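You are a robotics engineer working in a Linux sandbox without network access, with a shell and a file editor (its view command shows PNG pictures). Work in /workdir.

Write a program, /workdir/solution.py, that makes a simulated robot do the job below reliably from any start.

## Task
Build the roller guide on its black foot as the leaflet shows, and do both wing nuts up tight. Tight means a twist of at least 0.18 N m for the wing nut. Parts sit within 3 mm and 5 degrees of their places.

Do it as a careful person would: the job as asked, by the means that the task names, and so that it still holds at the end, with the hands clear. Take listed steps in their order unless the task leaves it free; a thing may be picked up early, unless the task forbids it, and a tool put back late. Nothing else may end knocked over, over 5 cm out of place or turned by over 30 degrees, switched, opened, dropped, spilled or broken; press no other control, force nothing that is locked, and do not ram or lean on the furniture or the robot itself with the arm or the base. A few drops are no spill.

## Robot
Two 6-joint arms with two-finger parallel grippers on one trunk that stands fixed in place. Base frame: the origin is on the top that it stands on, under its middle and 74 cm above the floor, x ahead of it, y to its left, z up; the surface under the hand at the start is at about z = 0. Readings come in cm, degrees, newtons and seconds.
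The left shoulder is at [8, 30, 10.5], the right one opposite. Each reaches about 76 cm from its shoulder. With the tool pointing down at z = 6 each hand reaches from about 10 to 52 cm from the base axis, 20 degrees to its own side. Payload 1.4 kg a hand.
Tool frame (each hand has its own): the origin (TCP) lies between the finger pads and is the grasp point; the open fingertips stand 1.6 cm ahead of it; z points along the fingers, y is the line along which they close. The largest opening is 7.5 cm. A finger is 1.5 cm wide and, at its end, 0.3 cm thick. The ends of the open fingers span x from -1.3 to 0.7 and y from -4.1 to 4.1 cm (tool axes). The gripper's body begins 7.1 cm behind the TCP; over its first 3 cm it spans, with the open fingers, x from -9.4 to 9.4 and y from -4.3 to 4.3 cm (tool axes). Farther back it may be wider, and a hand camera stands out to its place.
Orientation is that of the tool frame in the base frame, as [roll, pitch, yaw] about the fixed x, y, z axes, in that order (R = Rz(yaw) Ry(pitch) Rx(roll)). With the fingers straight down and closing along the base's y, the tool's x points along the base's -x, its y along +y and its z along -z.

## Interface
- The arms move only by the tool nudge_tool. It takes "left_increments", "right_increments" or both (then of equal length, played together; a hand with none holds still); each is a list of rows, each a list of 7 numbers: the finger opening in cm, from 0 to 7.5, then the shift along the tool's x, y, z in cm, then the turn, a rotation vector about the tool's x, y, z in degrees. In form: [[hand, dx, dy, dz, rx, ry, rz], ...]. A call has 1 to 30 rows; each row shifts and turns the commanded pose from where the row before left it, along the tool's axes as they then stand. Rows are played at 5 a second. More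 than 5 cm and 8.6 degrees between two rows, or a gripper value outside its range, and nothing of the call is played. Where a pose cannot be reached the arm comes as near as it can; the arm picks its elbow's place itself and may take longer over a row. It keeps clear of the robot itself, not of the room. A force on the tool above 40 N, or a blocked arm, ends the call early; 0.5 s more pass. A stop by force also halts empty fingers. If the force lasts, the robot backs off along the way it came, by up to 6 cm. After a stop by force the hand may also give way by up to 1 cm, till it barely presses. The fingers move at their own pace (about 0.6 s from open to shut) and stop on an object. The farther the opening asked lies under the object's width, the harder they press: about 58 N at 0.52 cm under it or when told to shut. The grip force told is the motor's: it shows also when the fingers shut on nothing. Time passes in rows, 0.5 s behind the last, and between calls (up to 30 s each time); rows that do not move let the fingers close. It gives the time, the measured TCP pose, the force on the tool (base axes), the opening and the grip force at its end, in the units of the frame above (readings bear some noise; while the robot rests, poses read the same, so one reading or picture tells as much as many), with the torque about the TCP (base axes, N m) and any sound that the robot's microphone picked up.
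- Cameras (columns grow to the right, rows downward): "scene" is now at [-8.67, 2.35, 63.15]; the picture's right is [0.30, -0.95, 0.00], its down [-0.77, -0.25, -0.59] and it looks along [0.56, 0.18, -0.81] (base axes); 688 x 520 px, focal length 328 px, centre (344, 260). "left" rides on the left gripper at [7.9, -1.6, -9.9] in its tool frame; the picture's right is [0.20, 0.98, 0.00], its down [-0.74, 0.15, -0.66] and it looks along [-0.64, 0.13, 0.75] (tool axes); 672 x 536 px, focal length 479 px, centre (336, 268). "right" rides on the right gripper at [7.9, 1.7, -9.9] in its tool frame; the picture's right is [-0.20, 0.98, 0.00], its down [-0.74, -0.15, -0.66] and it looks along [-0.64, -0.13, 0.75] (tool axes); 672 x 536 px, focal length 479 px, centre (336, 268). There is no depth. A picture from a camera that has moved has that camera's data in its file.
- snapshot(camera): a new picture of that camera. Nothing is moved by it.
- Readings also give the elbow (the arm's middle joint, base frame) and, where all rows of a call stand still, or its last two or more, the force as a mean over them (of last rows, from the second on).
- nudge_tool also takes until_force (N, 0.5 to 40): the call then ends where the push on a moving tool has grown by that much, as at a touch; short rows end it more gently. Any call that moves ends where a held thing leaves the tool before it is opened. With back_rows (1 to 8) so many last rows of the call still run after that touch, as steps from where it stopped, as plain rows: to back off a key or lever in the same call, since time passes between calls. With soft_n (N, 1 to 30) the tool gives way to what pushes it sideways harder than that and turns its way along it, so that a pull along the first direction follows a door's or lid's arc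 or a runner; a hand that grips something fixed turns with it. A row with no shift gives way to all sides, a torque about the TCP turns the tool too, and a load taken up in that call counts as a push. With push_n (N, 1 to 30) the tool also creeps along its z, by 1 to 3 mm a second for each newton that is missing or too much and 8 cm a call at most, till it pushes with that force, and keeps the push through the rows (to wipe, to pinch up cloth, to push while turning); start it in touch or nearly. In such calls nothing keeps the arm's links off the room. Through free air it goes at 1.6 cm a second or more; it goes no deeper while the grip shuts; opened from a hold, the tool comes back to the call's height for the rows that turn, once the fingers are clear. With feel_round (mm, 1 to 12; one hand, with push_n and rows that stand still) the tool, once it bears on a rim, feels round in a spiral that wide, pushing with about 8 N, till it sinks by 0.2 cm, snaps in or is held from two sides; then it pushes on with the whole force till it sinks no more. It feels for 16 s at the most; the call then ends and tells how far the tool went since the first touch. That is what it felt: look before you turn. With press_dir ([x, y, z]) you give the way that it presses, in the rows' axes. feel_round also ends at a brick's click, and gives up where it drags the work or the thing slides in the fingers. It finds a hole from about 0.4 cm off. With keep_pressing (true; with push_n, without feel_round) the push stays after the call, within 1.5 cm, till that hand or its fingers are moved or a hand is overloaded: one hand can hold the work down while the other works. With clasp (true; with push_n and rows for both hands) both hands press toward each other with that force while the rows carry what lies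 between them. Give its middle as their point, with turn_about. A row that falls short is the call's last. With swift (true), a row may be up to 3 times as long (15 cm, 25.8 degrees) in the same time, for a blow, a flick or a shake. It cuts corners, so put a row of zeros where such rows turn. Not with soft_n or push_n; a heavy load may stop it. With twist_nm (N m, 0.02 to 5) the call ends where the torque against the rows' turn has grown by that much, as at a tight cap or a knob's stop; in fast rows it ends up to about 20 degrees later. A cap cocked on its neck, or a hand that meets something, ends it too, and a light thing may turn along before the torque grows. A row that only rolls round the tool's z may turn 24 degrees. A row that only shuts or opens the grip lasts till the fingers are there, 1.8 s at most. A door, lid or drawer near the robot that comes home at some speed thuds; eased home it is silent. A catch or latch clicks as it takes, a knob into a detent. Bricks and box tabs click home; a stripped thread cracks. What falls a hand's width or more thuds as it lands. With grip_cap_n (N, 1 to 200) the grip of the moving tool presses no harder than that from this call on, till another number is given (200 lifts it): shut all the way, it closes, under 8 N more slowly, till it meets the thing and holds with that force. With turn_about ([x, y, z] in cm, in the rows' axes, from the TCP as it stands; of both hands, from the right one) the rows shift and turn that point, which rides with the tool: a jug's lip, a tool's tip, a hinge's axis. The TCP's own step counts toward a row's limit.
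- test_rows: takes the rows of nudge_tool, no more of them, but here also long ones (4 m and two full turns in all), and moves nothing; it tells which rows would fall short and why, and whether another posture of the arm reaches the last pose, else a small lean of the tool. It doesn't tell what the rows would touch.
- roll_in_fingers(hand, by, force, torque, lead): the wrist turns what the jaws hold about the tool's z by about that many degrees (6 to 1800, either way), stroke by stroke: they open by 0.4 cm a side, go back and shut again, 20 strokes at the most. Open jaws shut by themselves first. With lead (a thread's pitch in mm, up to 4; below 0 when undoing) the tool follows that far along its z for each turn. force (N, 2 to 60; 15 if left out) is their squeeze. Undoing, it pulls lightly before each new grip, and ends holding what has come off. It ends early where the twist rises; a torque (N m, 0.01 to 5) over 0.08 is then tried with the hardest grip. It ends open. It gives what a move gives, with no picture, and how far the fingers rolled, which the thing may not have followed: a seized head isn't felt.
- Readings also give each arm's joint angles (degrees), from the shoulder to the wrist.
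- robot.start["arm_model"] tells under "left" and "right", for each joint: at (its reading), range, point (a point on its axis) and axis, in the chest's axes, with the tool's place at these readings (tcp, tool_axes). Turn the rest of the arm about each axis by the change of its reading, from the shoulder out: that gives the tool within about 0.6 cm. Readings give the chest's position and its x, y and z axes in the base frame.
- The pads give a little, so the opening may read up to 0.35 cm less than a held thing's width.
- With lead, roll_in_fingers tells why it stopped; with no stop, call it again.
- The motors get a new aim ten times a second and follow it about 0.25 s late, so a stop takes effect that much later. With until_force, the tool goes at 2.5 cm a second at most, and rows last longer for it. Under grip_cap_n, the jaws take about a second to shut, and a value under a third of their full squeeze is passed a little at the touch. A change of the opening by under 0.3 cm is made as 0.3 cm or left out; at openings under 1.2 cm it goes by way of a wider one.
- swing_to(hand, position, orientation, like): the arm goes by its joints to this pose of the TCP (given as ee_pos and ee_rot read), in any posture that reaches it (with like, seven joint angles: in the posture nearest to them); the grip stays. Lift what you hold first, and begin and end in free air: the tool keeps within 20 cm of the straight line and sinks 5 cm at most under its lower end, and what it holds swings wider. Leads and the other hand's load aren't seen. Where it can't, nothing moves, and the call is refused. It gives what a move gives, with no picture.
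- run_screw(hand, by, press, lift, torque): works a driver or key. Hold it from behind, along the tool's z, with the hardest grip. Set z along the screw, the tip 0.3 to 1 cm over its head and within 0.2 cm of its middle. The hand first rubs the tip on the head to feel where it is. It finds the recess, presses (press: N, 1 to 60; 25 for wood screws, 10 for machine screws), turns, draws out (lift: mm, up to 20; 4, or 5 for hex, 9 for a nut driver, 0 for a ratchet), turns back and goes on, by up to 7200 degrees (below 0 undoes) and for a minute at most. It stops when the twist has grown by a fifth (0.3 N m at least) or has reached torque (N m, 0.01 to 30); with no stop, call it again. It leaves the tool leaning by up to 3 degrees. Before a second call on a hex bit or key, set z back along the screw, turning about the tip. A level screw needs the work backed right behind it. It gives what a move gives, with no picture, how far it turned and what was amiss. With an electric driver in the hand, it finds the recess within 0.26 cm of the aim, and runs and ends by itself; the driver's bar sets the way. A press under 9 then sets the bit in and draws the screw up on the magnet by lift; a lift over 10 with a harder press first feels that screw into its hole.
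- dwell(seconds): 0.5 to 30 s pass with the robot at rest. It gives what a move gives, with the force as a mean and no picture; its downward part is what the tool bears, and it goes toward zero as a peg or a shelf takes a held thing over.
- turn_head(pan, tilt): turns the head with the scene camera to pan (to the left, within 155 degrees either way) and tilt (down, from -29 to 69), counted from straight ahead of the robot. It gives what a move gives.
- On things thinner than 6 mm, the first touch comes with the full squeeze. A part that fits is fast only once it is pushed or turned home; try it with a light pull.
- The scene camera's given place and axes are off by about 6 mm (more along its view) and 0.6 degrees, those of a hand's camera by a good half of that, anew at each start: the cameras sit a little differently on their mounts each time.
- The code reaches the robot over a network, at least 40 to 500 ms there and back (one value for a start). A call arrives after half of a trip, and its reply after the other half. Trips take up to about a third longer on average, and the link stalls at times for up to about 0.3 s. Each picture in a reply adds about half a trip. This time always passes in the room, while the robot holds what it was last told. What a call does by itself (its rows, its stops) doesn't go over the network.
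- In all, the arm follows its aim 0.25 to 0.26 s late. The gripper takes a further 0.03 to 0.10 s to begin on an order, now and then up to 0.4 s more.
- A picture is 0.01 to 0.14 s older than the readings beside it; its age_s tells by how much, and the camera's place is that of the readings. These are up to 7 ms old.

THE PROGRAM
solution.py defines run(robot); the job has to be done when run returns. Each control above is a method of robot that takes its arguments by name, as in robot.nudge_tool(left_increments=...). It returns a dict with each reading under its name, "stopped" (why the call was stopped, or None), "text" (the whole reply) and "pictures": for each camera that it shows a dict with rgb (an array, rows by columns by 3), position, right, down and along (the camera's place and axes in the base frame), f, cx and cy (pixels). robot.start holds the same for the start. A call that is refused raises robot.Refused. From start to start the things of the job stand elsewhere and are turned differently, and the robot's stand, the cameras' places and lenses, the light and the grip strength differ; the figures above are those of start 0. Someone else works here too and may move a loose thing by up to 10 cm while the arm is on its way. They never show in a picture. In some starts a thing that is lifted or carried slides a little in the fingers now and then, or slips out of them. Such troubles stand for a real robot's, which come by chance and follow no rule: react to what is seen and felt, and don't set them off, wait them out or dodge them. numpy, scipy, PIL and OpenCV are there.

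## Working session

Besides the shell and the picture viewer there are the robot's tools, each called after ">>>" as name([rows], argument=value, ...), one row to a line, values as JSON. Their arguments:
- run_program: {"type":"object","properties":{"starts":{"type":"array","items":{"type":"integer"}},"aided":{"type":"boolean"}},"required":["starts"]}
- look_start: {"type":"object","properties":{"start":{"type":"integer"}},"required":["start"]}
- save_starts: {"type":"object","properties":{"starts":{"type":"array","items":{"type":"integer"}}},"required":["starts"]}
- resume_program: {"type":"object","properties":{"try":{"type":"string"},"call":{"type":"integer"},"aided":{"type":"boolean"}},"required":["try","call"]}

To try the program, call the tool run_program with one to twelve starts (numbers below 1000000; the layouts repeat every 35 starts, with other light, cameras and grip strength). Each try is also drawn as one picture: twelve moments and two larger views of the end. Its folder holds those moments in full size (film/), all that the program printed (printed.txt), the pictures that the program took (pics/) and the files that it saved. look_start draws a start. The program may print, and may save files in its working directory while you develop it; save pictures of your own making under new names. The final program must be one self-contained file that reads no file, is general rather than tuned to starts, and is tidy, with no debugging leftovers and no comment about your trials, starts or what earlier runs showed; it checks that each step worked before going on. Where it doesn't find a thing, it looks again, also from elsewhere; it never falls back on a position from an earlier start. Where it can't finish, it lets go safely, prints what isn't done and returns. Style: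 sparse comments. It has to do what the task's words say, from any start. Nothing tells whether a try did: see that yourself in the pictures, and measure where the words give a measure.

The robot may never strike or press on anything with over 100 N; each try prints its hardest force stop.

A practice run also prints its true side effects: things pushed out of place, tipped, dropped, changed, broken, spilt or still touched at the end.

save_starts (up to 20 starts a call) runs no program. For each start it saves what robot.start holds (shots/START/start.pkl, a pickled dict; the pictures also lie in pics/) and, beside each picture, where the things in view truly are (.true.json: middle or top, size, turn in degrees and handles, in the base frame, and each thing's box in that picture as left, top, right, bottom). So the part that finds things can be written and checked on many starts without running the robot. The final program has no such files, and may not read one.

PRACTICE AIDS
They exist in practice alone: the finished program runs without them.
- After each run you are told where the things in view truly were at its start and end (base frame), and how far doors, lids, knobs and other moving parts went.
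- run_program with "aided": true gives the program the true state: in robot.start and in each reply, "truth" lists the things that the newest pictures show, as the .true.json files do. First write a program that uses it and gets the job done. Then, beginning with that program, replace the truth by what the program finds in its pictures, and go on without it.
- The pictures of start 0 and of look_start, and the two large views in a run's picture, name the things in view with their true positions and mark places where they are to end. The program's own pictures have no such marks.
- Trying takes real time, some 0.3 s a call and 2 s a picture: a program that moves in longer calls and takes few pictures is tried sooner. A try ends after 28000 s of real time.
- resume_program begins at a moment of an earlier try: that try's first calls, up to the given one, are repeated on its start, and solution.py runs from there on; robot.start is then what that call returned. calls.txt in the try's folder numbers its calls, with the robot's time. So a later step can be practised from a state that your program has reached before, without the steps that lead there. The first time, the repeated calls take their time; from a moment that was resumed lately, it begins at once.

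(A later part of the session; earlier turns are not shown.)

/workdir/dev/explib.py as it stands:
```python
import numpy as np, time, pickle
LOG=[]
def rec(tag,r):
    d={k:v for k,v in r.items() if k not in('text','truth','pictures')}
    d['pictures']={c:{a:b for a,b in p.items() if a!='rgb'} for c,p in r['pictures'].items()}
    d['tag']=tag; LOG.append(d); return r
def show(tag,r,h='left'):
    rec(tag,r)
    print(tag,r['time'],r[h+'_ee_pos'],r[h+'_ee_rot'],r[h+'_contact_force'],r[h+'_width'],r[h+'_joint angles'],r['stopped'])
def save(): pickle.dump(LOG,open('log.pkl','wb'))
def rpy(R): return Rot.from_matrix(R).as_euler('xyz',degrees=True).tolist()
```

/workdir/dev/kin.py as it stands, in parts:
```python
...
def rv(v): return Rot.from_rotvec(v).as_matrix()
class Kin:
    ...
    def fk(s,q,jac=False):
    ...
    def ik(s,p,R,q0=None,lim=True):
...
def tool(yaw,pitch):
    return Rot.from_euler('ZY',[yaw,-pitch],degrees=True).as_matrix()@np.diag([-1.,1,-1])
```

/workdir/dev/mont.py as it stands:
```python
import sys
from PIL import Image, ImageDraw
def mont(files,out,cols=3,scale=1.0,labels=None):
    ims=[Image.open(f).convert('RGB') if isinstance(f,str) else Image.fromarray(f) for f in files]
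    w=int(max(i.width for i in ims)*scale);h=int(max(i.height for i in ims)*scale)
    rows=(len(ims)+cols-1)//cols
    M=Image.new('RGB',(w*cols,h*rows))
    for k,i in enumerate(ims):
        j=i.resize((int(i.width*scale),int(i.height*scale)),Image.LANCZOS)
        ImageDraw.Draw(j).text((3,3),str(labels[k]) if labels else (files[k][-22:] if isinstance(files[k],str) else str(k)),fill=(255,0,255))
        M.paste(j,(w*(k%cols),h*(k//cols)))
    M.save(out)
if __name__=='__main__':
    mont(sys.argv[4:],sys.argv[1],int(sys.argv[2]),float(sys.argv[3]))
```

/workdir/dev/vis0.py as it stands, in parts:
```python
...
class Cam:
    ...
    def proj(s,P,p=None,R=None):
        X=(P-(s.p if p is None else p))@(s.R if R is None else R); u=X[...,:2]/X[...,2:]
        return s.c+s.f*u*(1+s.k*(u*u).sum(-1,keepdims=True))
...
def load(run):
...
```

View /workdir/v/a.png

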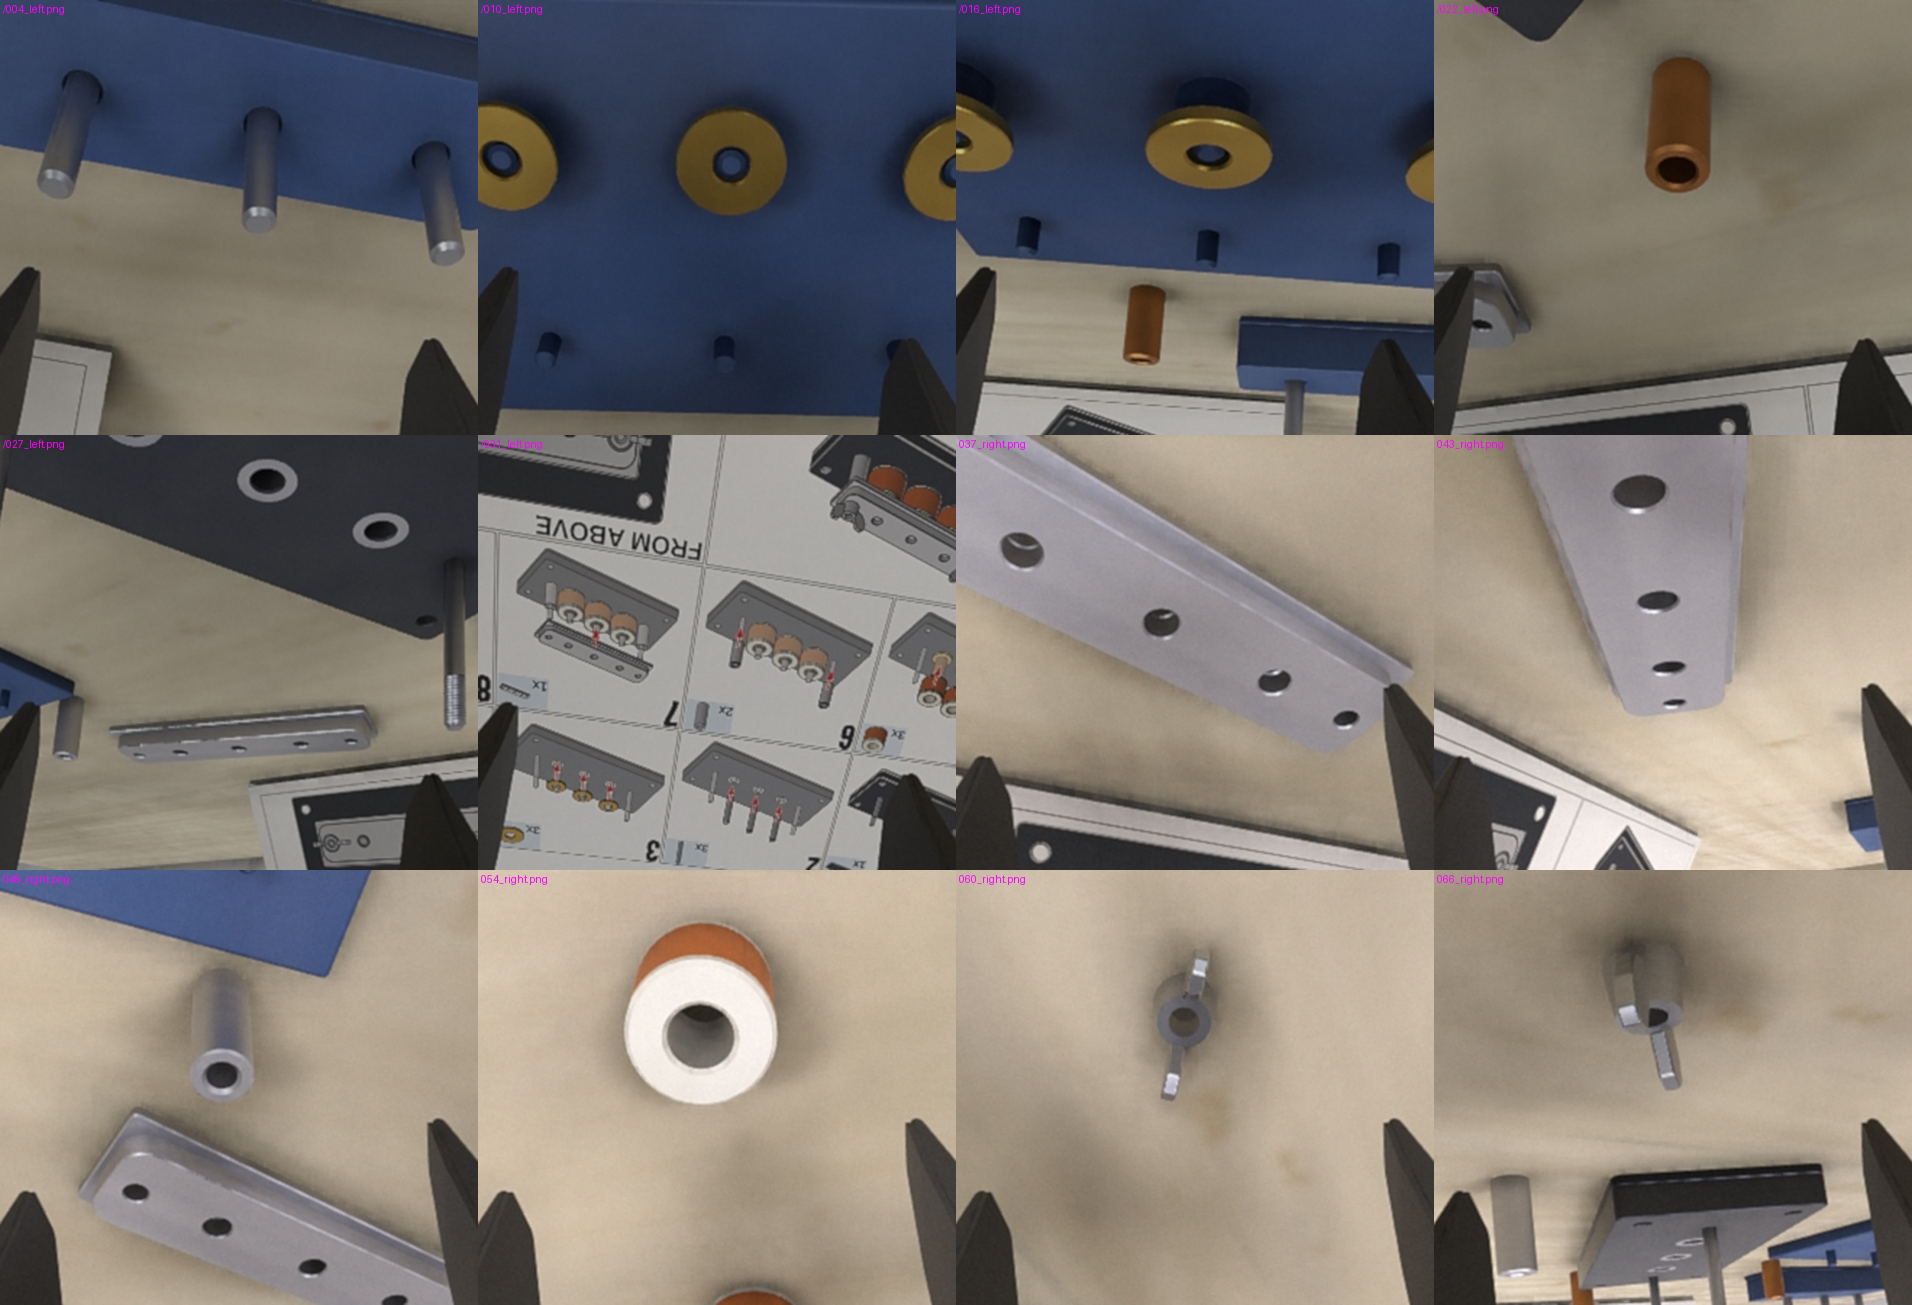

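```bash
cd /workdir; cat > dev/exp4.py <<'E'
def run(robot):
    st=robot.start; rec('start',st)
    K=Kin(st,'left'); S={}
    def sw(p,R,h='left'):
        r=robot.swing_to(hand=h,position=list(map(float,p)),orientation=rpy(R))
        if h=='left': S['p'],S['R']=np.array(p,float),R
        return r
    def go(qs,tag,w=7.5,**k):
        rows=[]
        for q in qs:
            p,R=K.fk(q); rows.append([w,*(S['R'].T@(p-S['p'])),*np.degrees(Rot.from_matrix(S['R'].T@R).as_rotvec())]); S['p'],S['R']=p,R
        return rec((tag,np.array(qs[-1])),robot.nudge_tool(left_increments=np.array(rows).tolist(),**k))
    for p,R in(([36,12,12],tool(-20,15)),([22,18,12],tool(20,10))):
        sw(p,R); q0=K.ik(np.array(p,float),R)[0]
        sg=np.array([1,1,-1,1,1,1])
        for a in [0,.3,.6,.9,1.2,1.5,1.8,2.1,1.8,1.5,1.2,.9,.6,.3,0,-.3,-.6,-.9,-1.2,-1.5,-1.5,2,-2,2,2,-2,-2,-2.1,-2.2,-2.3,-2.4]:
            go([q0+a*sg],'tri')
    # contact
    p=np.array([18,0,5.]);R=tool(-60,0)
    sw(p+[0,0,6],R); show('above',sw(p,R))
    for k in range(6): show('press',robot.nudge_tool(left_increments=[[0,0,0,.5,0,0,0]]*2))
    show('up6',robot.nudge_tool(left_increments=[[0,0,0,-1,0,0,0]]*6))
    r=robot.nudge_tool(left_increments=[[0,0,0,.3,0,0,0]]*25,until_force=5); show('until',r); print(r['text'][:400])
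    show('zero',robot.nudge_tool(left_increments=[[0,0,0,0,0,0,0]]))
    show('up4',robot.nudge_tool(left_increments=[[0,0,0,-1,0,0,0]]*4))
    show('down2',robot.nudge_tool(left_increments=[[0,0,0,1,0,0,0]]*3))
    r=robot.nudge_tool(left_increments=[[0,0,0,0,0,0,0]]*15,push_n=8); show('push',r); print(r['text'][:400])
    show('zero',robot.nudge_tool(left_increments=[[0,0,0,0,0,0,0]]))
    show('up4',robot.nudge_tool(left_increments=[[0,0,0,-1,0,0,0]]*4))
    sw([25,5,14],tool(-50,20))
    robot.turn_head(pan=0,tilt=45)
    for w in(0,7.5):
      robot.nudge_tool(left_increments=[[w,0,0,0,0,0,0]])
      for roll in(0,90,-90):
        R=tool(-80,90)@rv([0,0,np.radians(roll)]); p=np.array([20,-8,36.])
        try: rec('sw',sw(p,R)); rec('dw',robot.dwell(seconds=.5)); rec(('pic','scene'),robot.snapshot(camera='scene'))
        except robot.Refused as e: print(e)
    for w in(7.5,5,3,1.5,.8,0):
        rec('w',robot.nudge_tool(left_increments=[[w,0,0,0,0,0,0]]*2)); rec(('pic','left'),robot.snapshot(camera='left'))
    save()
E
cat dev/kin.py dev/explib.py dev/exp4.py > solution.py
```

```text
(no output)
```

>>> run_program(starts=[9])

```text
start 9: the program ran to its end; ended at 123 s after 114 calls; force stops 0; side effects: none; picture: runs/007_start9/film.png
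truly, at the start (base frame, cm): guide foot middle [27.7, 2.5, 3.4], turned 144.0 degrees; steel axle middle [41.6, 38.9, 3.1], turned -86.0 degrees; thrust washer middle [25.9, 36.0, 1.9], turned -90.0 degrees; bronze bush middle [42.1, 17.9, 1.4], turned 68.0 degrees; guide roller middle [12.3, 10.1, 1.3], turned -177.0 degrees; steel axle middle [41.9, 34.4, 3.1], turned -86.0 degrees; thrust washer middle [25.9, 31.0, 1.9], turned -90.0 degrees; bronze bush middle [42.4, 9.2, 1.4], turned -174.0 degrees; guide roller middle [38.4, -29.2, 1.3], turned -146.0 degrees; steel axle middle [42.3, 29.9, 3.1], turned -86.0 degrees; thrust washer middle [25.8, 26.0, 1.9], turned -90.0 degrees; bronze bush middle [32.2, 19.2, 1.4], turned 103.0 degrees; guide roller middle [29.4, -14.8, 1.3], turned 137.0 degrees; top rail middle [35.0, -42.6, 0.6], turned -161.0 degrees; spacer middle [42.1, -14.9, 1.6], turned 78.0 degrees; spacer middle [46.5, 2.2, 1.6], turned -126.0 degrees
truly, at the end (base frame, cm): guide foot middle [27.7, 2.5, 3.4], turned 144.0 degrees; thrust washer middle [25.9, 36.0, 1.9], turned -90.0 degrees; bronze bush middle [42.1, 17.9, 1.4], turned 68.0 degrees; guide roller middle [12.3, 10.1, 1.3], turned -177.0 degrees; thrust washer middle [25.9, 31.0, 1.9], turned -90.0 degrees; bronze bush middle [42.4, 9.2, 1.4], turned -174.0 degrees; guide roller middle [38.4, -29.2, 1.3], turned -146.0 degrees; thrust washer middle [25.8, 26.0, 1.9], turned -90.0 degrees; bronze bush middle [32.2, 19.2, 1.4], turned 103.0 degrees; guide roller middle [29.4, -14.8, 1.3], turned 137.0 degrees; top rail middle [35.0, -42.6, 0.6], turned -161.0 degrees; spacer middle [42.1, -14.9, 1.6], turned 78.0 degrees; spacer middle [46.5, 2.2, 1.6], turned -126.0 degrees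; wing nut middle [14.9, -10.2, 0.9], turned 45.0 degrees; wing nut middle [40.3, -7.4, 0.9], turned 77.0 degrees; spacer board middle [35.5, -16.0, 0.9], turned -90.0 degrees
18.14, -0.1, 1.74] [179.7, 0.6, 120.1] [0.9, -1.1, 6.9] 0.0 [67.2, 24.4, 0.0, 99.6, 55.5, 90.4, 7.3] None
press 71.3 [18.09, -0.13, 1.71] [179.7, 0.6, 120.0] [0.7, -1.9, 9.7] 0.0 [67.3, 24.4, 0.0, 99.6, 55.4, 90.4, 7.3] None
press 72.4 [18.14, -0.13, 1.66] [179.7, 0.8, 120.1] [2.0, -3.0, 16.3] 0.0 [67.2, 24.4, 0.0, 99.8, 55.1, 90.4, 7.3] None
up6 74.4 [17.99, 0.21, 4.23] [179.5, -0.9, 120.0] [-0.4, 2.9, -2.8] 0.0 [67.3, 23.5, 0.0, 95.4, 62.1, 90.4, 7.3] None
until 78.1 [18.19, -0.05, 1.79] [179.8, 0.6, 120.2] [0.4, -1.9, 1.4] 0.0 [67.1, 24.3, 0.0, 99.7, 55.4, 90.3, 7.2] stopped in row 15 (left hand): the force on the tool changed by as much as was asked; the commanded pose now lies on the row's line, as far along as the tool got
time: 78.1
left_ee_pos: [18.19, -0.05, 1.79]
left_ee_rot: [179.8, 0.6, 120.2]
left_contact_force: [0.4, -1.9, 1.4]
left_wrist_torque: [0.06, -0.05, 0.02]
left_width: 0.0
left_grasp_force: 43.0
left_joint angles: [67.1, 24.3, 0.0, 99.7, 55.4, 90.3, 7.2]
left_elbow: [11.0, 18.2, 34.6]
right_ee_pos: [39.81, -29.44, 12.1]
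right_ee_rot: [179.3, -1.4, 179.7]
right_contact_force: [0.1, 0.0, 0.8]
right_wr
zero 79.0 [18.14, 0.02, 1.8] [179.7, 0.5, 120.1] [-1.3, 2.9, -0.1] 0.0 [67.2, 24.3, 0.0, 99.6, 55.6, 90.4, 7.3] None
up4 80.6 [18.05, 0.26, 4.93] [179.5, -0.9, 120.1] [-1.1, 3.1, -2.0] 0.0 [67.1, 23.0, 0.0, 94.3, 63.6, 90.3, 7.2] None
down2 82.0 [18.21, -0.13, 3.31] [179.7, 0.7, 120.1] [-0.4, -0.1, 0.9] 0.0 [67.1, 23.3, 0.0, 97.4, 58.6, 90.3, 7.3] None
push 85.7 [18.2, -0.14, 1.74] [179.7, 0.7, 120.2] [1.2, -2.5, 9.3] 0.0 [67.1, 24.5, 0.0, 99.5, 55.4, 90.3, 7.3] None
time: 85.7
left_ee_pos: [18.2, -0.14, 1.74]
left_ee_rot: [179.7, 0.7, 120.2]
left_contact_force: [1.2, -2.5, 9.3]
left_mean force: [0.16, -1.19, 7.13]
left_wrist_torque: [0.02, -0.04, 0.03]
left_width: 0.0
left_grasp_force: 42.7
left_joint angles: [67.1, 24.5, 0.0, 99.5, 55.4, 90.3, 7.3]
left_elbow: [11.0, 18.12, 34.51]
right_ee_pos: [39.81, -29.44, 12.1]
right_ee_rot: [179.3, -1.4, 179.7]
right_c
zero 86.7 [18.2, -0.14, 1.74] [179.7, 0.7, 120.2] [-0.7, -2.0, 9.7] 0.0 [67.1, 24.5, 0.0, 99.5, 55.4, 90.3, 7.3] None
up4 88.2 [18.08, 0.19, 3.44] [179.5, -0.9, 120.2] [0.9, -2.3, -1.3] 0.0 [67.1, 24.1, 0.0, 96.3, 60.6, 90.3, 7.3] None
solution.py:82: UserWarning: Gimbal lock detected. Setting third angle to zero since it is not possible to uniquely determine all angles.
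  try: rec('sw',sw(p,R)); rec('dw',robot.dwell(seconds=.5)); rec(('pic','scene'),robot.snapshot(camera='scene'))
```

```bash
cd /workdir; R=$(ls -d runs/*| tail -1); python3 - <<E
import sys;sys.path.insert(0,'dev')
from vis0 import *
np.set_printoptions(precision=2,suppress=True,linewidth=200)
L=pickle.load(open('$R/log.pkl','rb'));K=Kin(L[0],'left')
T=[d for d in L if d['tag'][0]=='tri']
for i in range(31):
    o=[]
    for d,z in((T[i],T[0]),(T[i+31],T[31])):
        q=K.ik(np.array(d['left_ee_pos']),Rot.from_euler('xyz',d['left_ee_rot'],degrees=True).as_matrix())[0]
        o.append((d['tag'][1]-q)*[1,1,-1,1,1,1])
    print('%5.1f'%(T[i]['tag'][1]-T[0]['tag'][1])[0],'lag',*o)
E
```

```text
  0.0 lag [-0.09 -0.65 -0.3  -0.16  0.53  0.09] [ 0.23 -0.44 -0.48  0.47  0.51  0.68]
  0.3 lag [ 0.1  -0.46 -0.11 -0.01  0.63  0.27] [ 0.22 -0.12 -0.16  0.67  0.47  0.48]
  0.6 lag [ 0.25 -0.12  0.24  0.35  0.65  0.33] [0.36 0.16 0.13 0.85 0.68 0.5 ]
  0.9 lag [0.09 0.24 0.52 0.25 0.31 0.26] [0.55 0.24 0.47 0.58 0.75 0.68]
  1.2 lag [0.26 0.44 0.64 0.39 0.7  0.44] [0.61 0.31 0.52 0.45 0.74 0.88]
  1.5 lag [0.35 0.48 0.64 0.46 0.65 0.42] [0.1  0.81 1.01 0.86 0.41 0.19]
  1.8 lag [0.4  0.77 0.92 0.73 0.87 0.38] [0.07 0.84 1.07 0.71 0.5  0.38]
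  2.1 lag [0.26 0.75 0.86 0.88 0.68 0.24] [0.28 0.45 0.86 0.76 0.63 0.33]
  1.8 lag [0.13 0.53 0.57 0.54 0.49 0.02] [-0.03  0.12  0.54  0.46  0.33  0.02]
  1.5 lag [-0.13  0.23  0.3   0.24  0.1  -0.24] [ 0.01 -0.2   0.23  0.17  0.13  0.06]
  1.2 lag [-0.27 -0.19 -0.2  -0.22 -0.09 -0.59] [-0.11 -0.34 -0.07 -0.07 -0.13 -0.23]
  0.9 lag [-0.09 -0.44 -0.44 -0.43 -0.11 -0.13] [-0.39 -0.62 -0.36 -0.37 -0.43 -0.5 ]
  0.6 lag [-0.28 -0.78 -0.7  -0.67 -0.5  -0.41] [-0.15 -0.79 -0.68 -0.62 -0.23 -0.43]
  0.3 lag [-0.27 -0.93 -0.75 -0.7  -0.49 -0.12] [-0.03 -0.26 -0.34 -0.5  -0.48 -0.03]
  0.0 lag [-0.29 -1.07 -0.96 -0.95 -0.69 -0.33] [-0.02 -0.55 -0.53 -0.65 -0.5  -0.31]
 -0.3 lag [-0.32 -0.96 -0.75 -0.84 -0.45 -0.26] [-0.35 -0.45 -0.45 -0.51 -0.71 -0.38]
 -0.6 lag [-0.36 -1.12 -1.06 -1.17 -0.7  -0.3 ] [-0.35 -0.49 -0.56 -0.64 -0.57 -0.35]
 -0.9 lag [-0.21 -0.56 -0.21 -0.51 -0.68 -0.42] [-0.42 -0.78 -0.78 -0.85 -0.73 -0.61]
 -1.2 lag [-0.19 -0.86 -0.52 -0.78 -0.7  -0.41] [-0.25 -0.17 -0.4  -0.6  -0.69 -0.15]
 -1.5 lag [-0.17 -0.99 -0.69 -0.81 -0.43 -0.3 ] [-0.42 -0.42 -0.56 -0.56 -0.67 -0.49]
 -1.5 lag [-0.17 -0.99 -0.66 -0.79 -0.43 -0.3 ] [-0.42 -0.42 -0.54 -0.53 -0.67 -0.49]
  2.0 lag [0.22 0.86 0.98 0.76 0.44 0.4 ] [0.3  0.51 0.8  0.44 0.58 0.54]
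 -2.0 lag [-0.42 -0.95 -0.67 -0.58 -0.65 -0.43] [-0.1  -0.19 -0.46 -0.69 -0.5  -0.32]
  2.0 lag [0.35 0.64 0.73 0.63 0.44 0.71] [0.46 0.53 0.75 0.41 0.72 0.6 ]
  2.0 lag [0.38 0.66 0.72 0.64 0.57 0.84] [0.43 0.49 0.71 0.41 0.72 0.57]
 -2.0 lag [-0.19 -0.75 -0.39 -0.49 -0.49 -0.2 ] [-0.5  -0.61 -0.94 -0.77 -0.64 -0.32]
 -2.0 lag [-0.21 -0.74 -0.36 -0.48 -0.6  -0.22] [-0.45 -0.58 -0.9  -0.75 -0.64 -0.27]
 -2.1 lag [-0.29 -0.83 -0.45 -0.58 -0.69 -0.31] [-0.02 -0.36 -0.46 -0.64 -0.35 -0.16]
 -2.2 lag [-0.39 -0.93 -0.55 -0.68 -0.79 -0.41] [-0.12 -0.46 -0.54 -0.71 -0.45 -0.26]
 -2.3 lag [-0.5  -1.01 -0.62 -0.78 -0.89 -0.52] [-0.28 -0.52 -0.54 -0.7  -0.63 -0.4 ]
 -2.4 lag [-0.14 -0.97 -0.78 -0.87 -0.29 -0.16] [-0.31 -0.67 -0.68 -0.84 -0.65 -0.45]
```

```bash
cd /workdir; R=runs/007_start9; head -9 $R/printed.txt | cut -c1-150; python3 - <<E
import sys;sys.path.insert(0,'dev')
from vis0 import *
L,cs=load('$R')
ims=[]
for c in cs[:6]:
    p=np.array(c.rd['left_ee_pos']);R=Rot.from_euler('xyz',c.rd['left_ee_rot'],degrees=True).as_matrix()
    u=c.proj(p+R@[-3,0,-8]).astype(int); S=3
    x0,y0=max(0,u[0]-105),max(0,u[1]-105)
    im=cv2.resize((255*(c.rgb[y0:y0+210,x0:x0+210]/255.)**.6).astype(np.uint8),None,fx=S,fy=S,interpolation=cv2.INTER_CUBIC)
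    def P(x): return tuple(((c.proj(p+R@np.array(x,float))-[x0,y0]+.5)*S).astype(int))
    for z in(0,-5,-10,-15,-20):
        for x in(-10,-5,0,5,10): cv2.circle(im,P([x,0,z]),2,(255,0,0),-1)
        for y in(-10,-5,5,10): cv2.circle(im,P([-4.45,y,z]),2,(0,160,0),-1)
    cv2.circle(im,P([7.9,-1.7,-10]),3,(0,0,255),-1)
    ims.append(im)
mont(ims,'v/a.png',3,1)
mont([(255*(c.rgb/255.)**.6).astype(np.uint8) for c in cs[6:]],'v/b.png',3,.8)
E
```

```text
above 65.0 [18.27, -0.03, 5.47] [179.4, 0.4, 120.4] [0.4, -2.1, 1.9] 7.5 [67.1, 22.4, 0.0, 93.7, 63.6, 90.6, 7.5] None
press 66.6 [18.13, -0.05, 4.51] [179.7, 0.6, 120.1] [-0.4, -0.6, 1.2] 0.0 [67.2, 22.5, 0.0, 95.7, 61.3, 90.4, 7.3] None
press 67.8 [18.14, -0.11, 3.54] [179.7, 0.6, 120.1] [-0.1, -0.2, 2.2] 0.0 [67.2, 23.2, 0.0, 97.0, 59.2, 90.4, 7.3] None
press 69.0 [18.13, -0.06, 2.56] [179.7, 0.6, 120.1] [0.2, 0.4, 1.9] 0.0 [67.2, 23.8, 0.0, 98.5, 57.2, 90.4, 7.3] None
press 70.1 [18.14, -0.1, 1.74] [179.7, 0.6, 120.1] [0.9, -1.1, 6.9] 0.0 [67.2, 24.4, 0.0, 99.6, 55.5, 90.4, 7.3] None
press 71.3 [18.09, -0.13, 1.71] [179.7, 0.6, 120.0] [0.7, -1.9, 9.7] 0.0 [67.3, 24.4, 0.0, 99.6, 55.4, 90.4, 7.3] None
press 72.4 [18.14, -0.13, 1.66] [179.7, 0.8, 120.1] [2.0, -3.0, 16.3] 0.0 [67.2, 24.4, 0.0, 99.8, 55.1, 90.4, 7.3] None
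up6 74.4 [17.99, 0.21, 4.23] [179.5, -0.9, 120.0] [-0.4, 2.9, -2.8] 0.0 [67.3, 23.5, 0.0, 95.4, 62.1, 90.4, 7.3] None
until 78.1 [18.19, -0.05, 1.79] [179.8, 0.6, 120.2] [0.4, -1.9, 1.4] 0.0 [67.1, 24.3, 0.0, 99.7, 55.4, 90.3, 7.2] stopped in row 15 (left hand): the f
```

View /workdir/v/a.png

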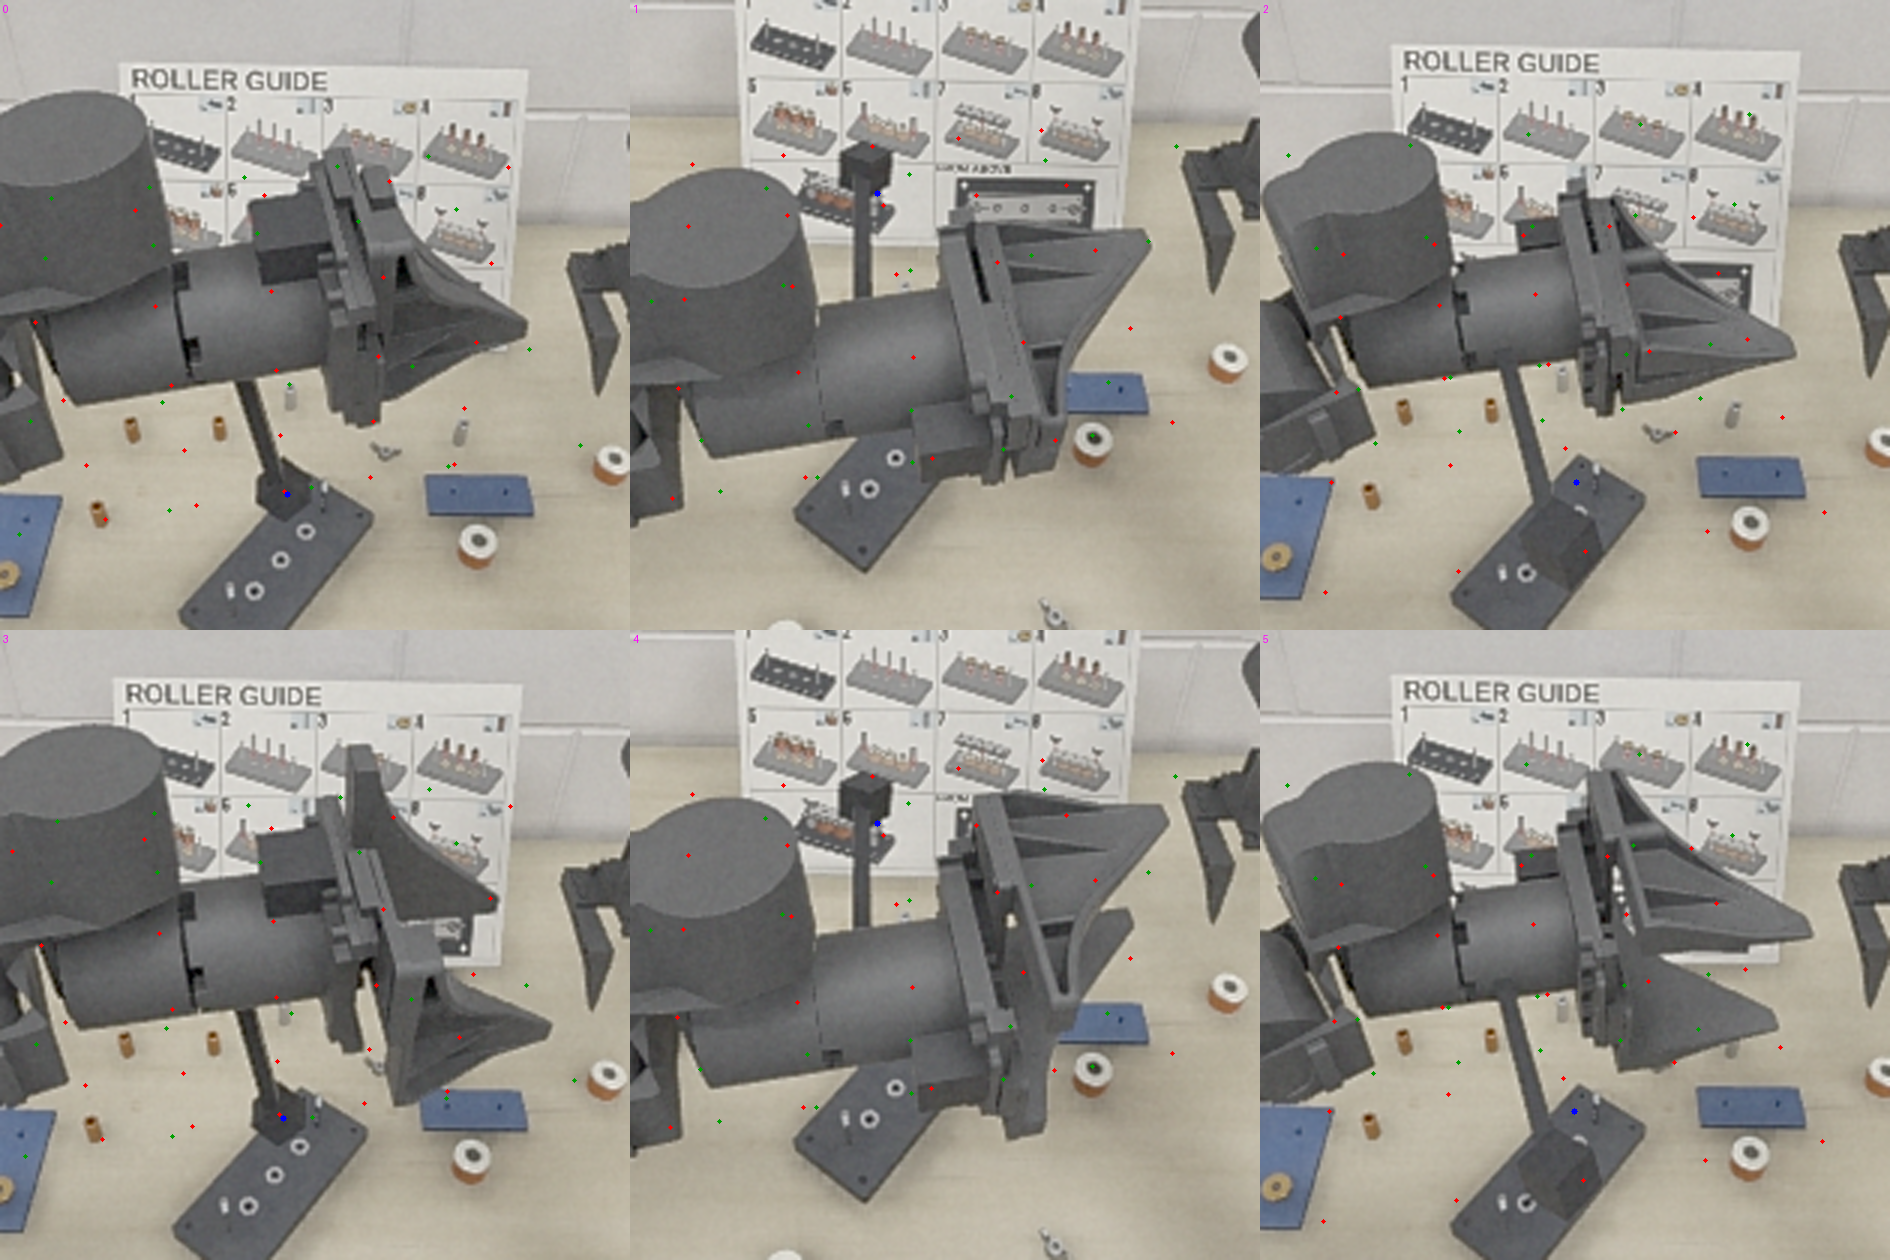

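View /workdir/v/b.png

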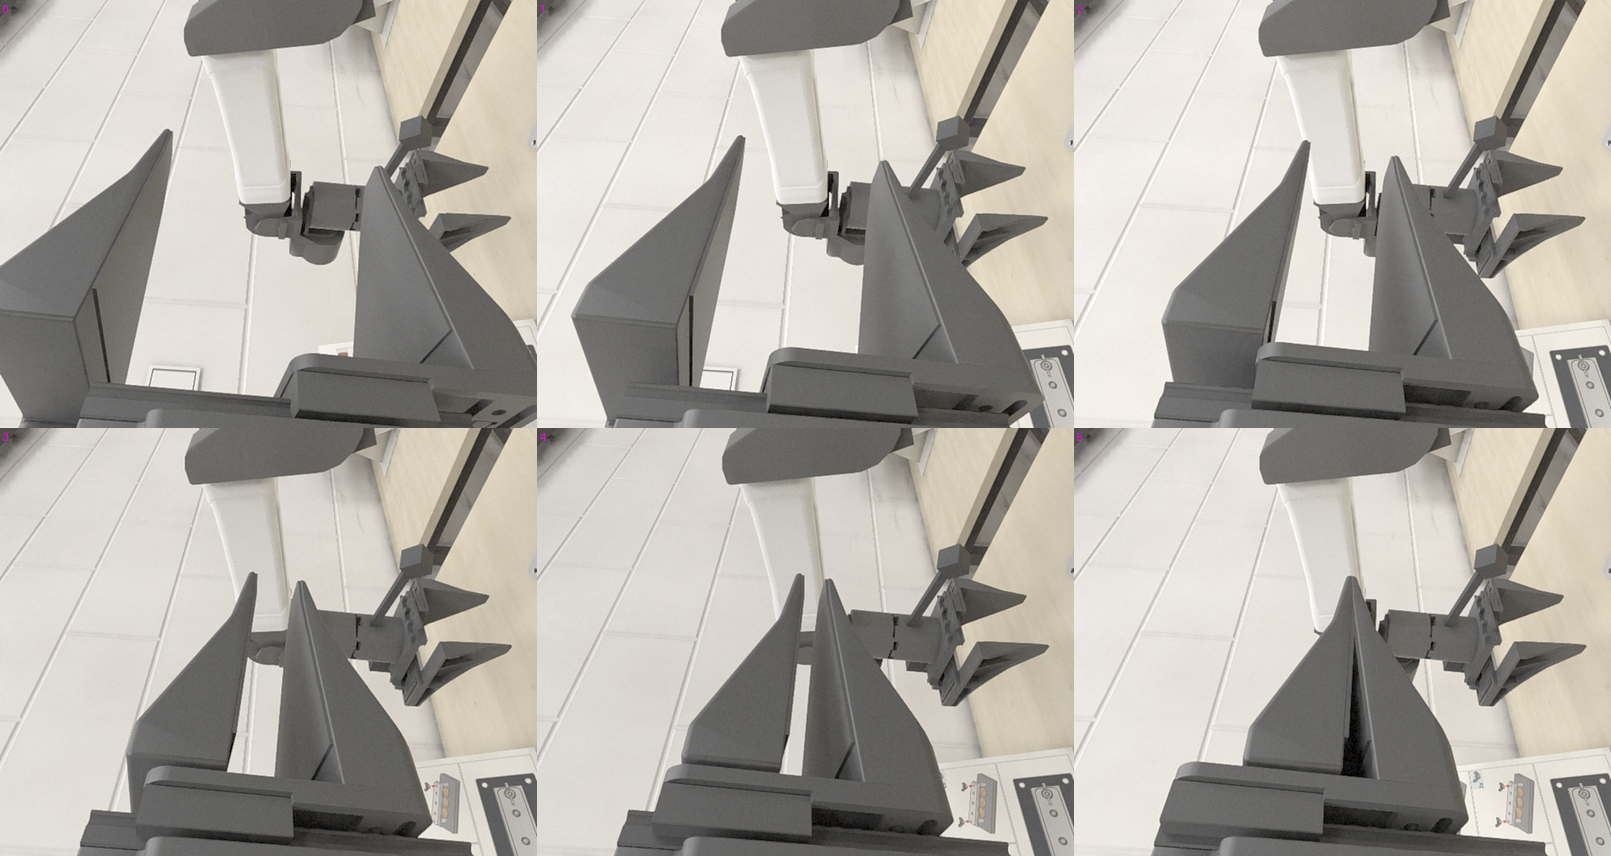

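```bash
cd /workdir
cat > dev/col.py <<'E'
from vis0 import *
import matplotlib
E
python3 - <<'E'
import sys;sys.path.insert(0,'/workdir/dev')
from vis0 import *
np.set_printoptions(precision=3,suppress=True,linewidth=200)
M={'left':[],'right':[]};F=[];tiles={}
for s in range(35):
    d=pickle.load(open(f'/workdir/shots/{s}/start.pkl','rb'))
    for h in M:
        c=Cam(d['pictures'][h]);R=Rot.from_euler('xyz',d[h+'_ee_rot'],degrees=True).as_matrix()
        M[h].append(np.r_[R.T@(c.p-d[h+'_ee_pos']),np.degrees(Rot.from_matrix(R.T@c.R).as_rotvec()),c.f])
    c=Cam(d['pictures']['scene']);F.append(np.r_[c.p,c.f,d['pictures']['scene']['rgb'].shape[:2],d['pictures']['left']['rgb'].shape[:2]])
    for t in json.load(open(f'/workdir/shots/{s}/pics/000_scene.true.json'))['things']:
        if 'box' in t and t['name'] in('spacer','wing nut','bronze bush','thrust washer'):
            b=t['box'];x,y=(b[0]+b[2])//2,(b[1]+b[3])//2
            tiles.setdefault(t['name'],[]).append(d['pictures']['scene']['rgb'][y-14:y+14,x-14:x+14])
for h in M:print(h,np.mean(M[h],0),np.std(M[h],0))
print(np.mean(F,0),np.std(F,0))
ims=tiles['spacer'][::2][:32]+tiles['wing nut'][:32]+tiles['bronze bush'][::5][:16]+tiles['thrust washer'][::3][:16]
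mont(ims,'/workdir/v/a.png',16,4,labels=['']*len(ims))
E
```

```text
left [  7.882  -1.647 -10.047 -34.334 -27.957  74.699 479.3  ] [0.048 0.052 0.027 0.069 0.06  0.065 0.   ]
right [  7.912   1.659  -9.794 -29.483 -36.244  96.819 479.3  ] [0.058 0.08  0.033 0.072 0.061 0.065 0.   ]
[ -8.925   1.183  62.665 305.326 520.    688.    536.    672.   ] [ 0.53   1.033  0.498 30.14   0.     0.     0.     0.   ]
```

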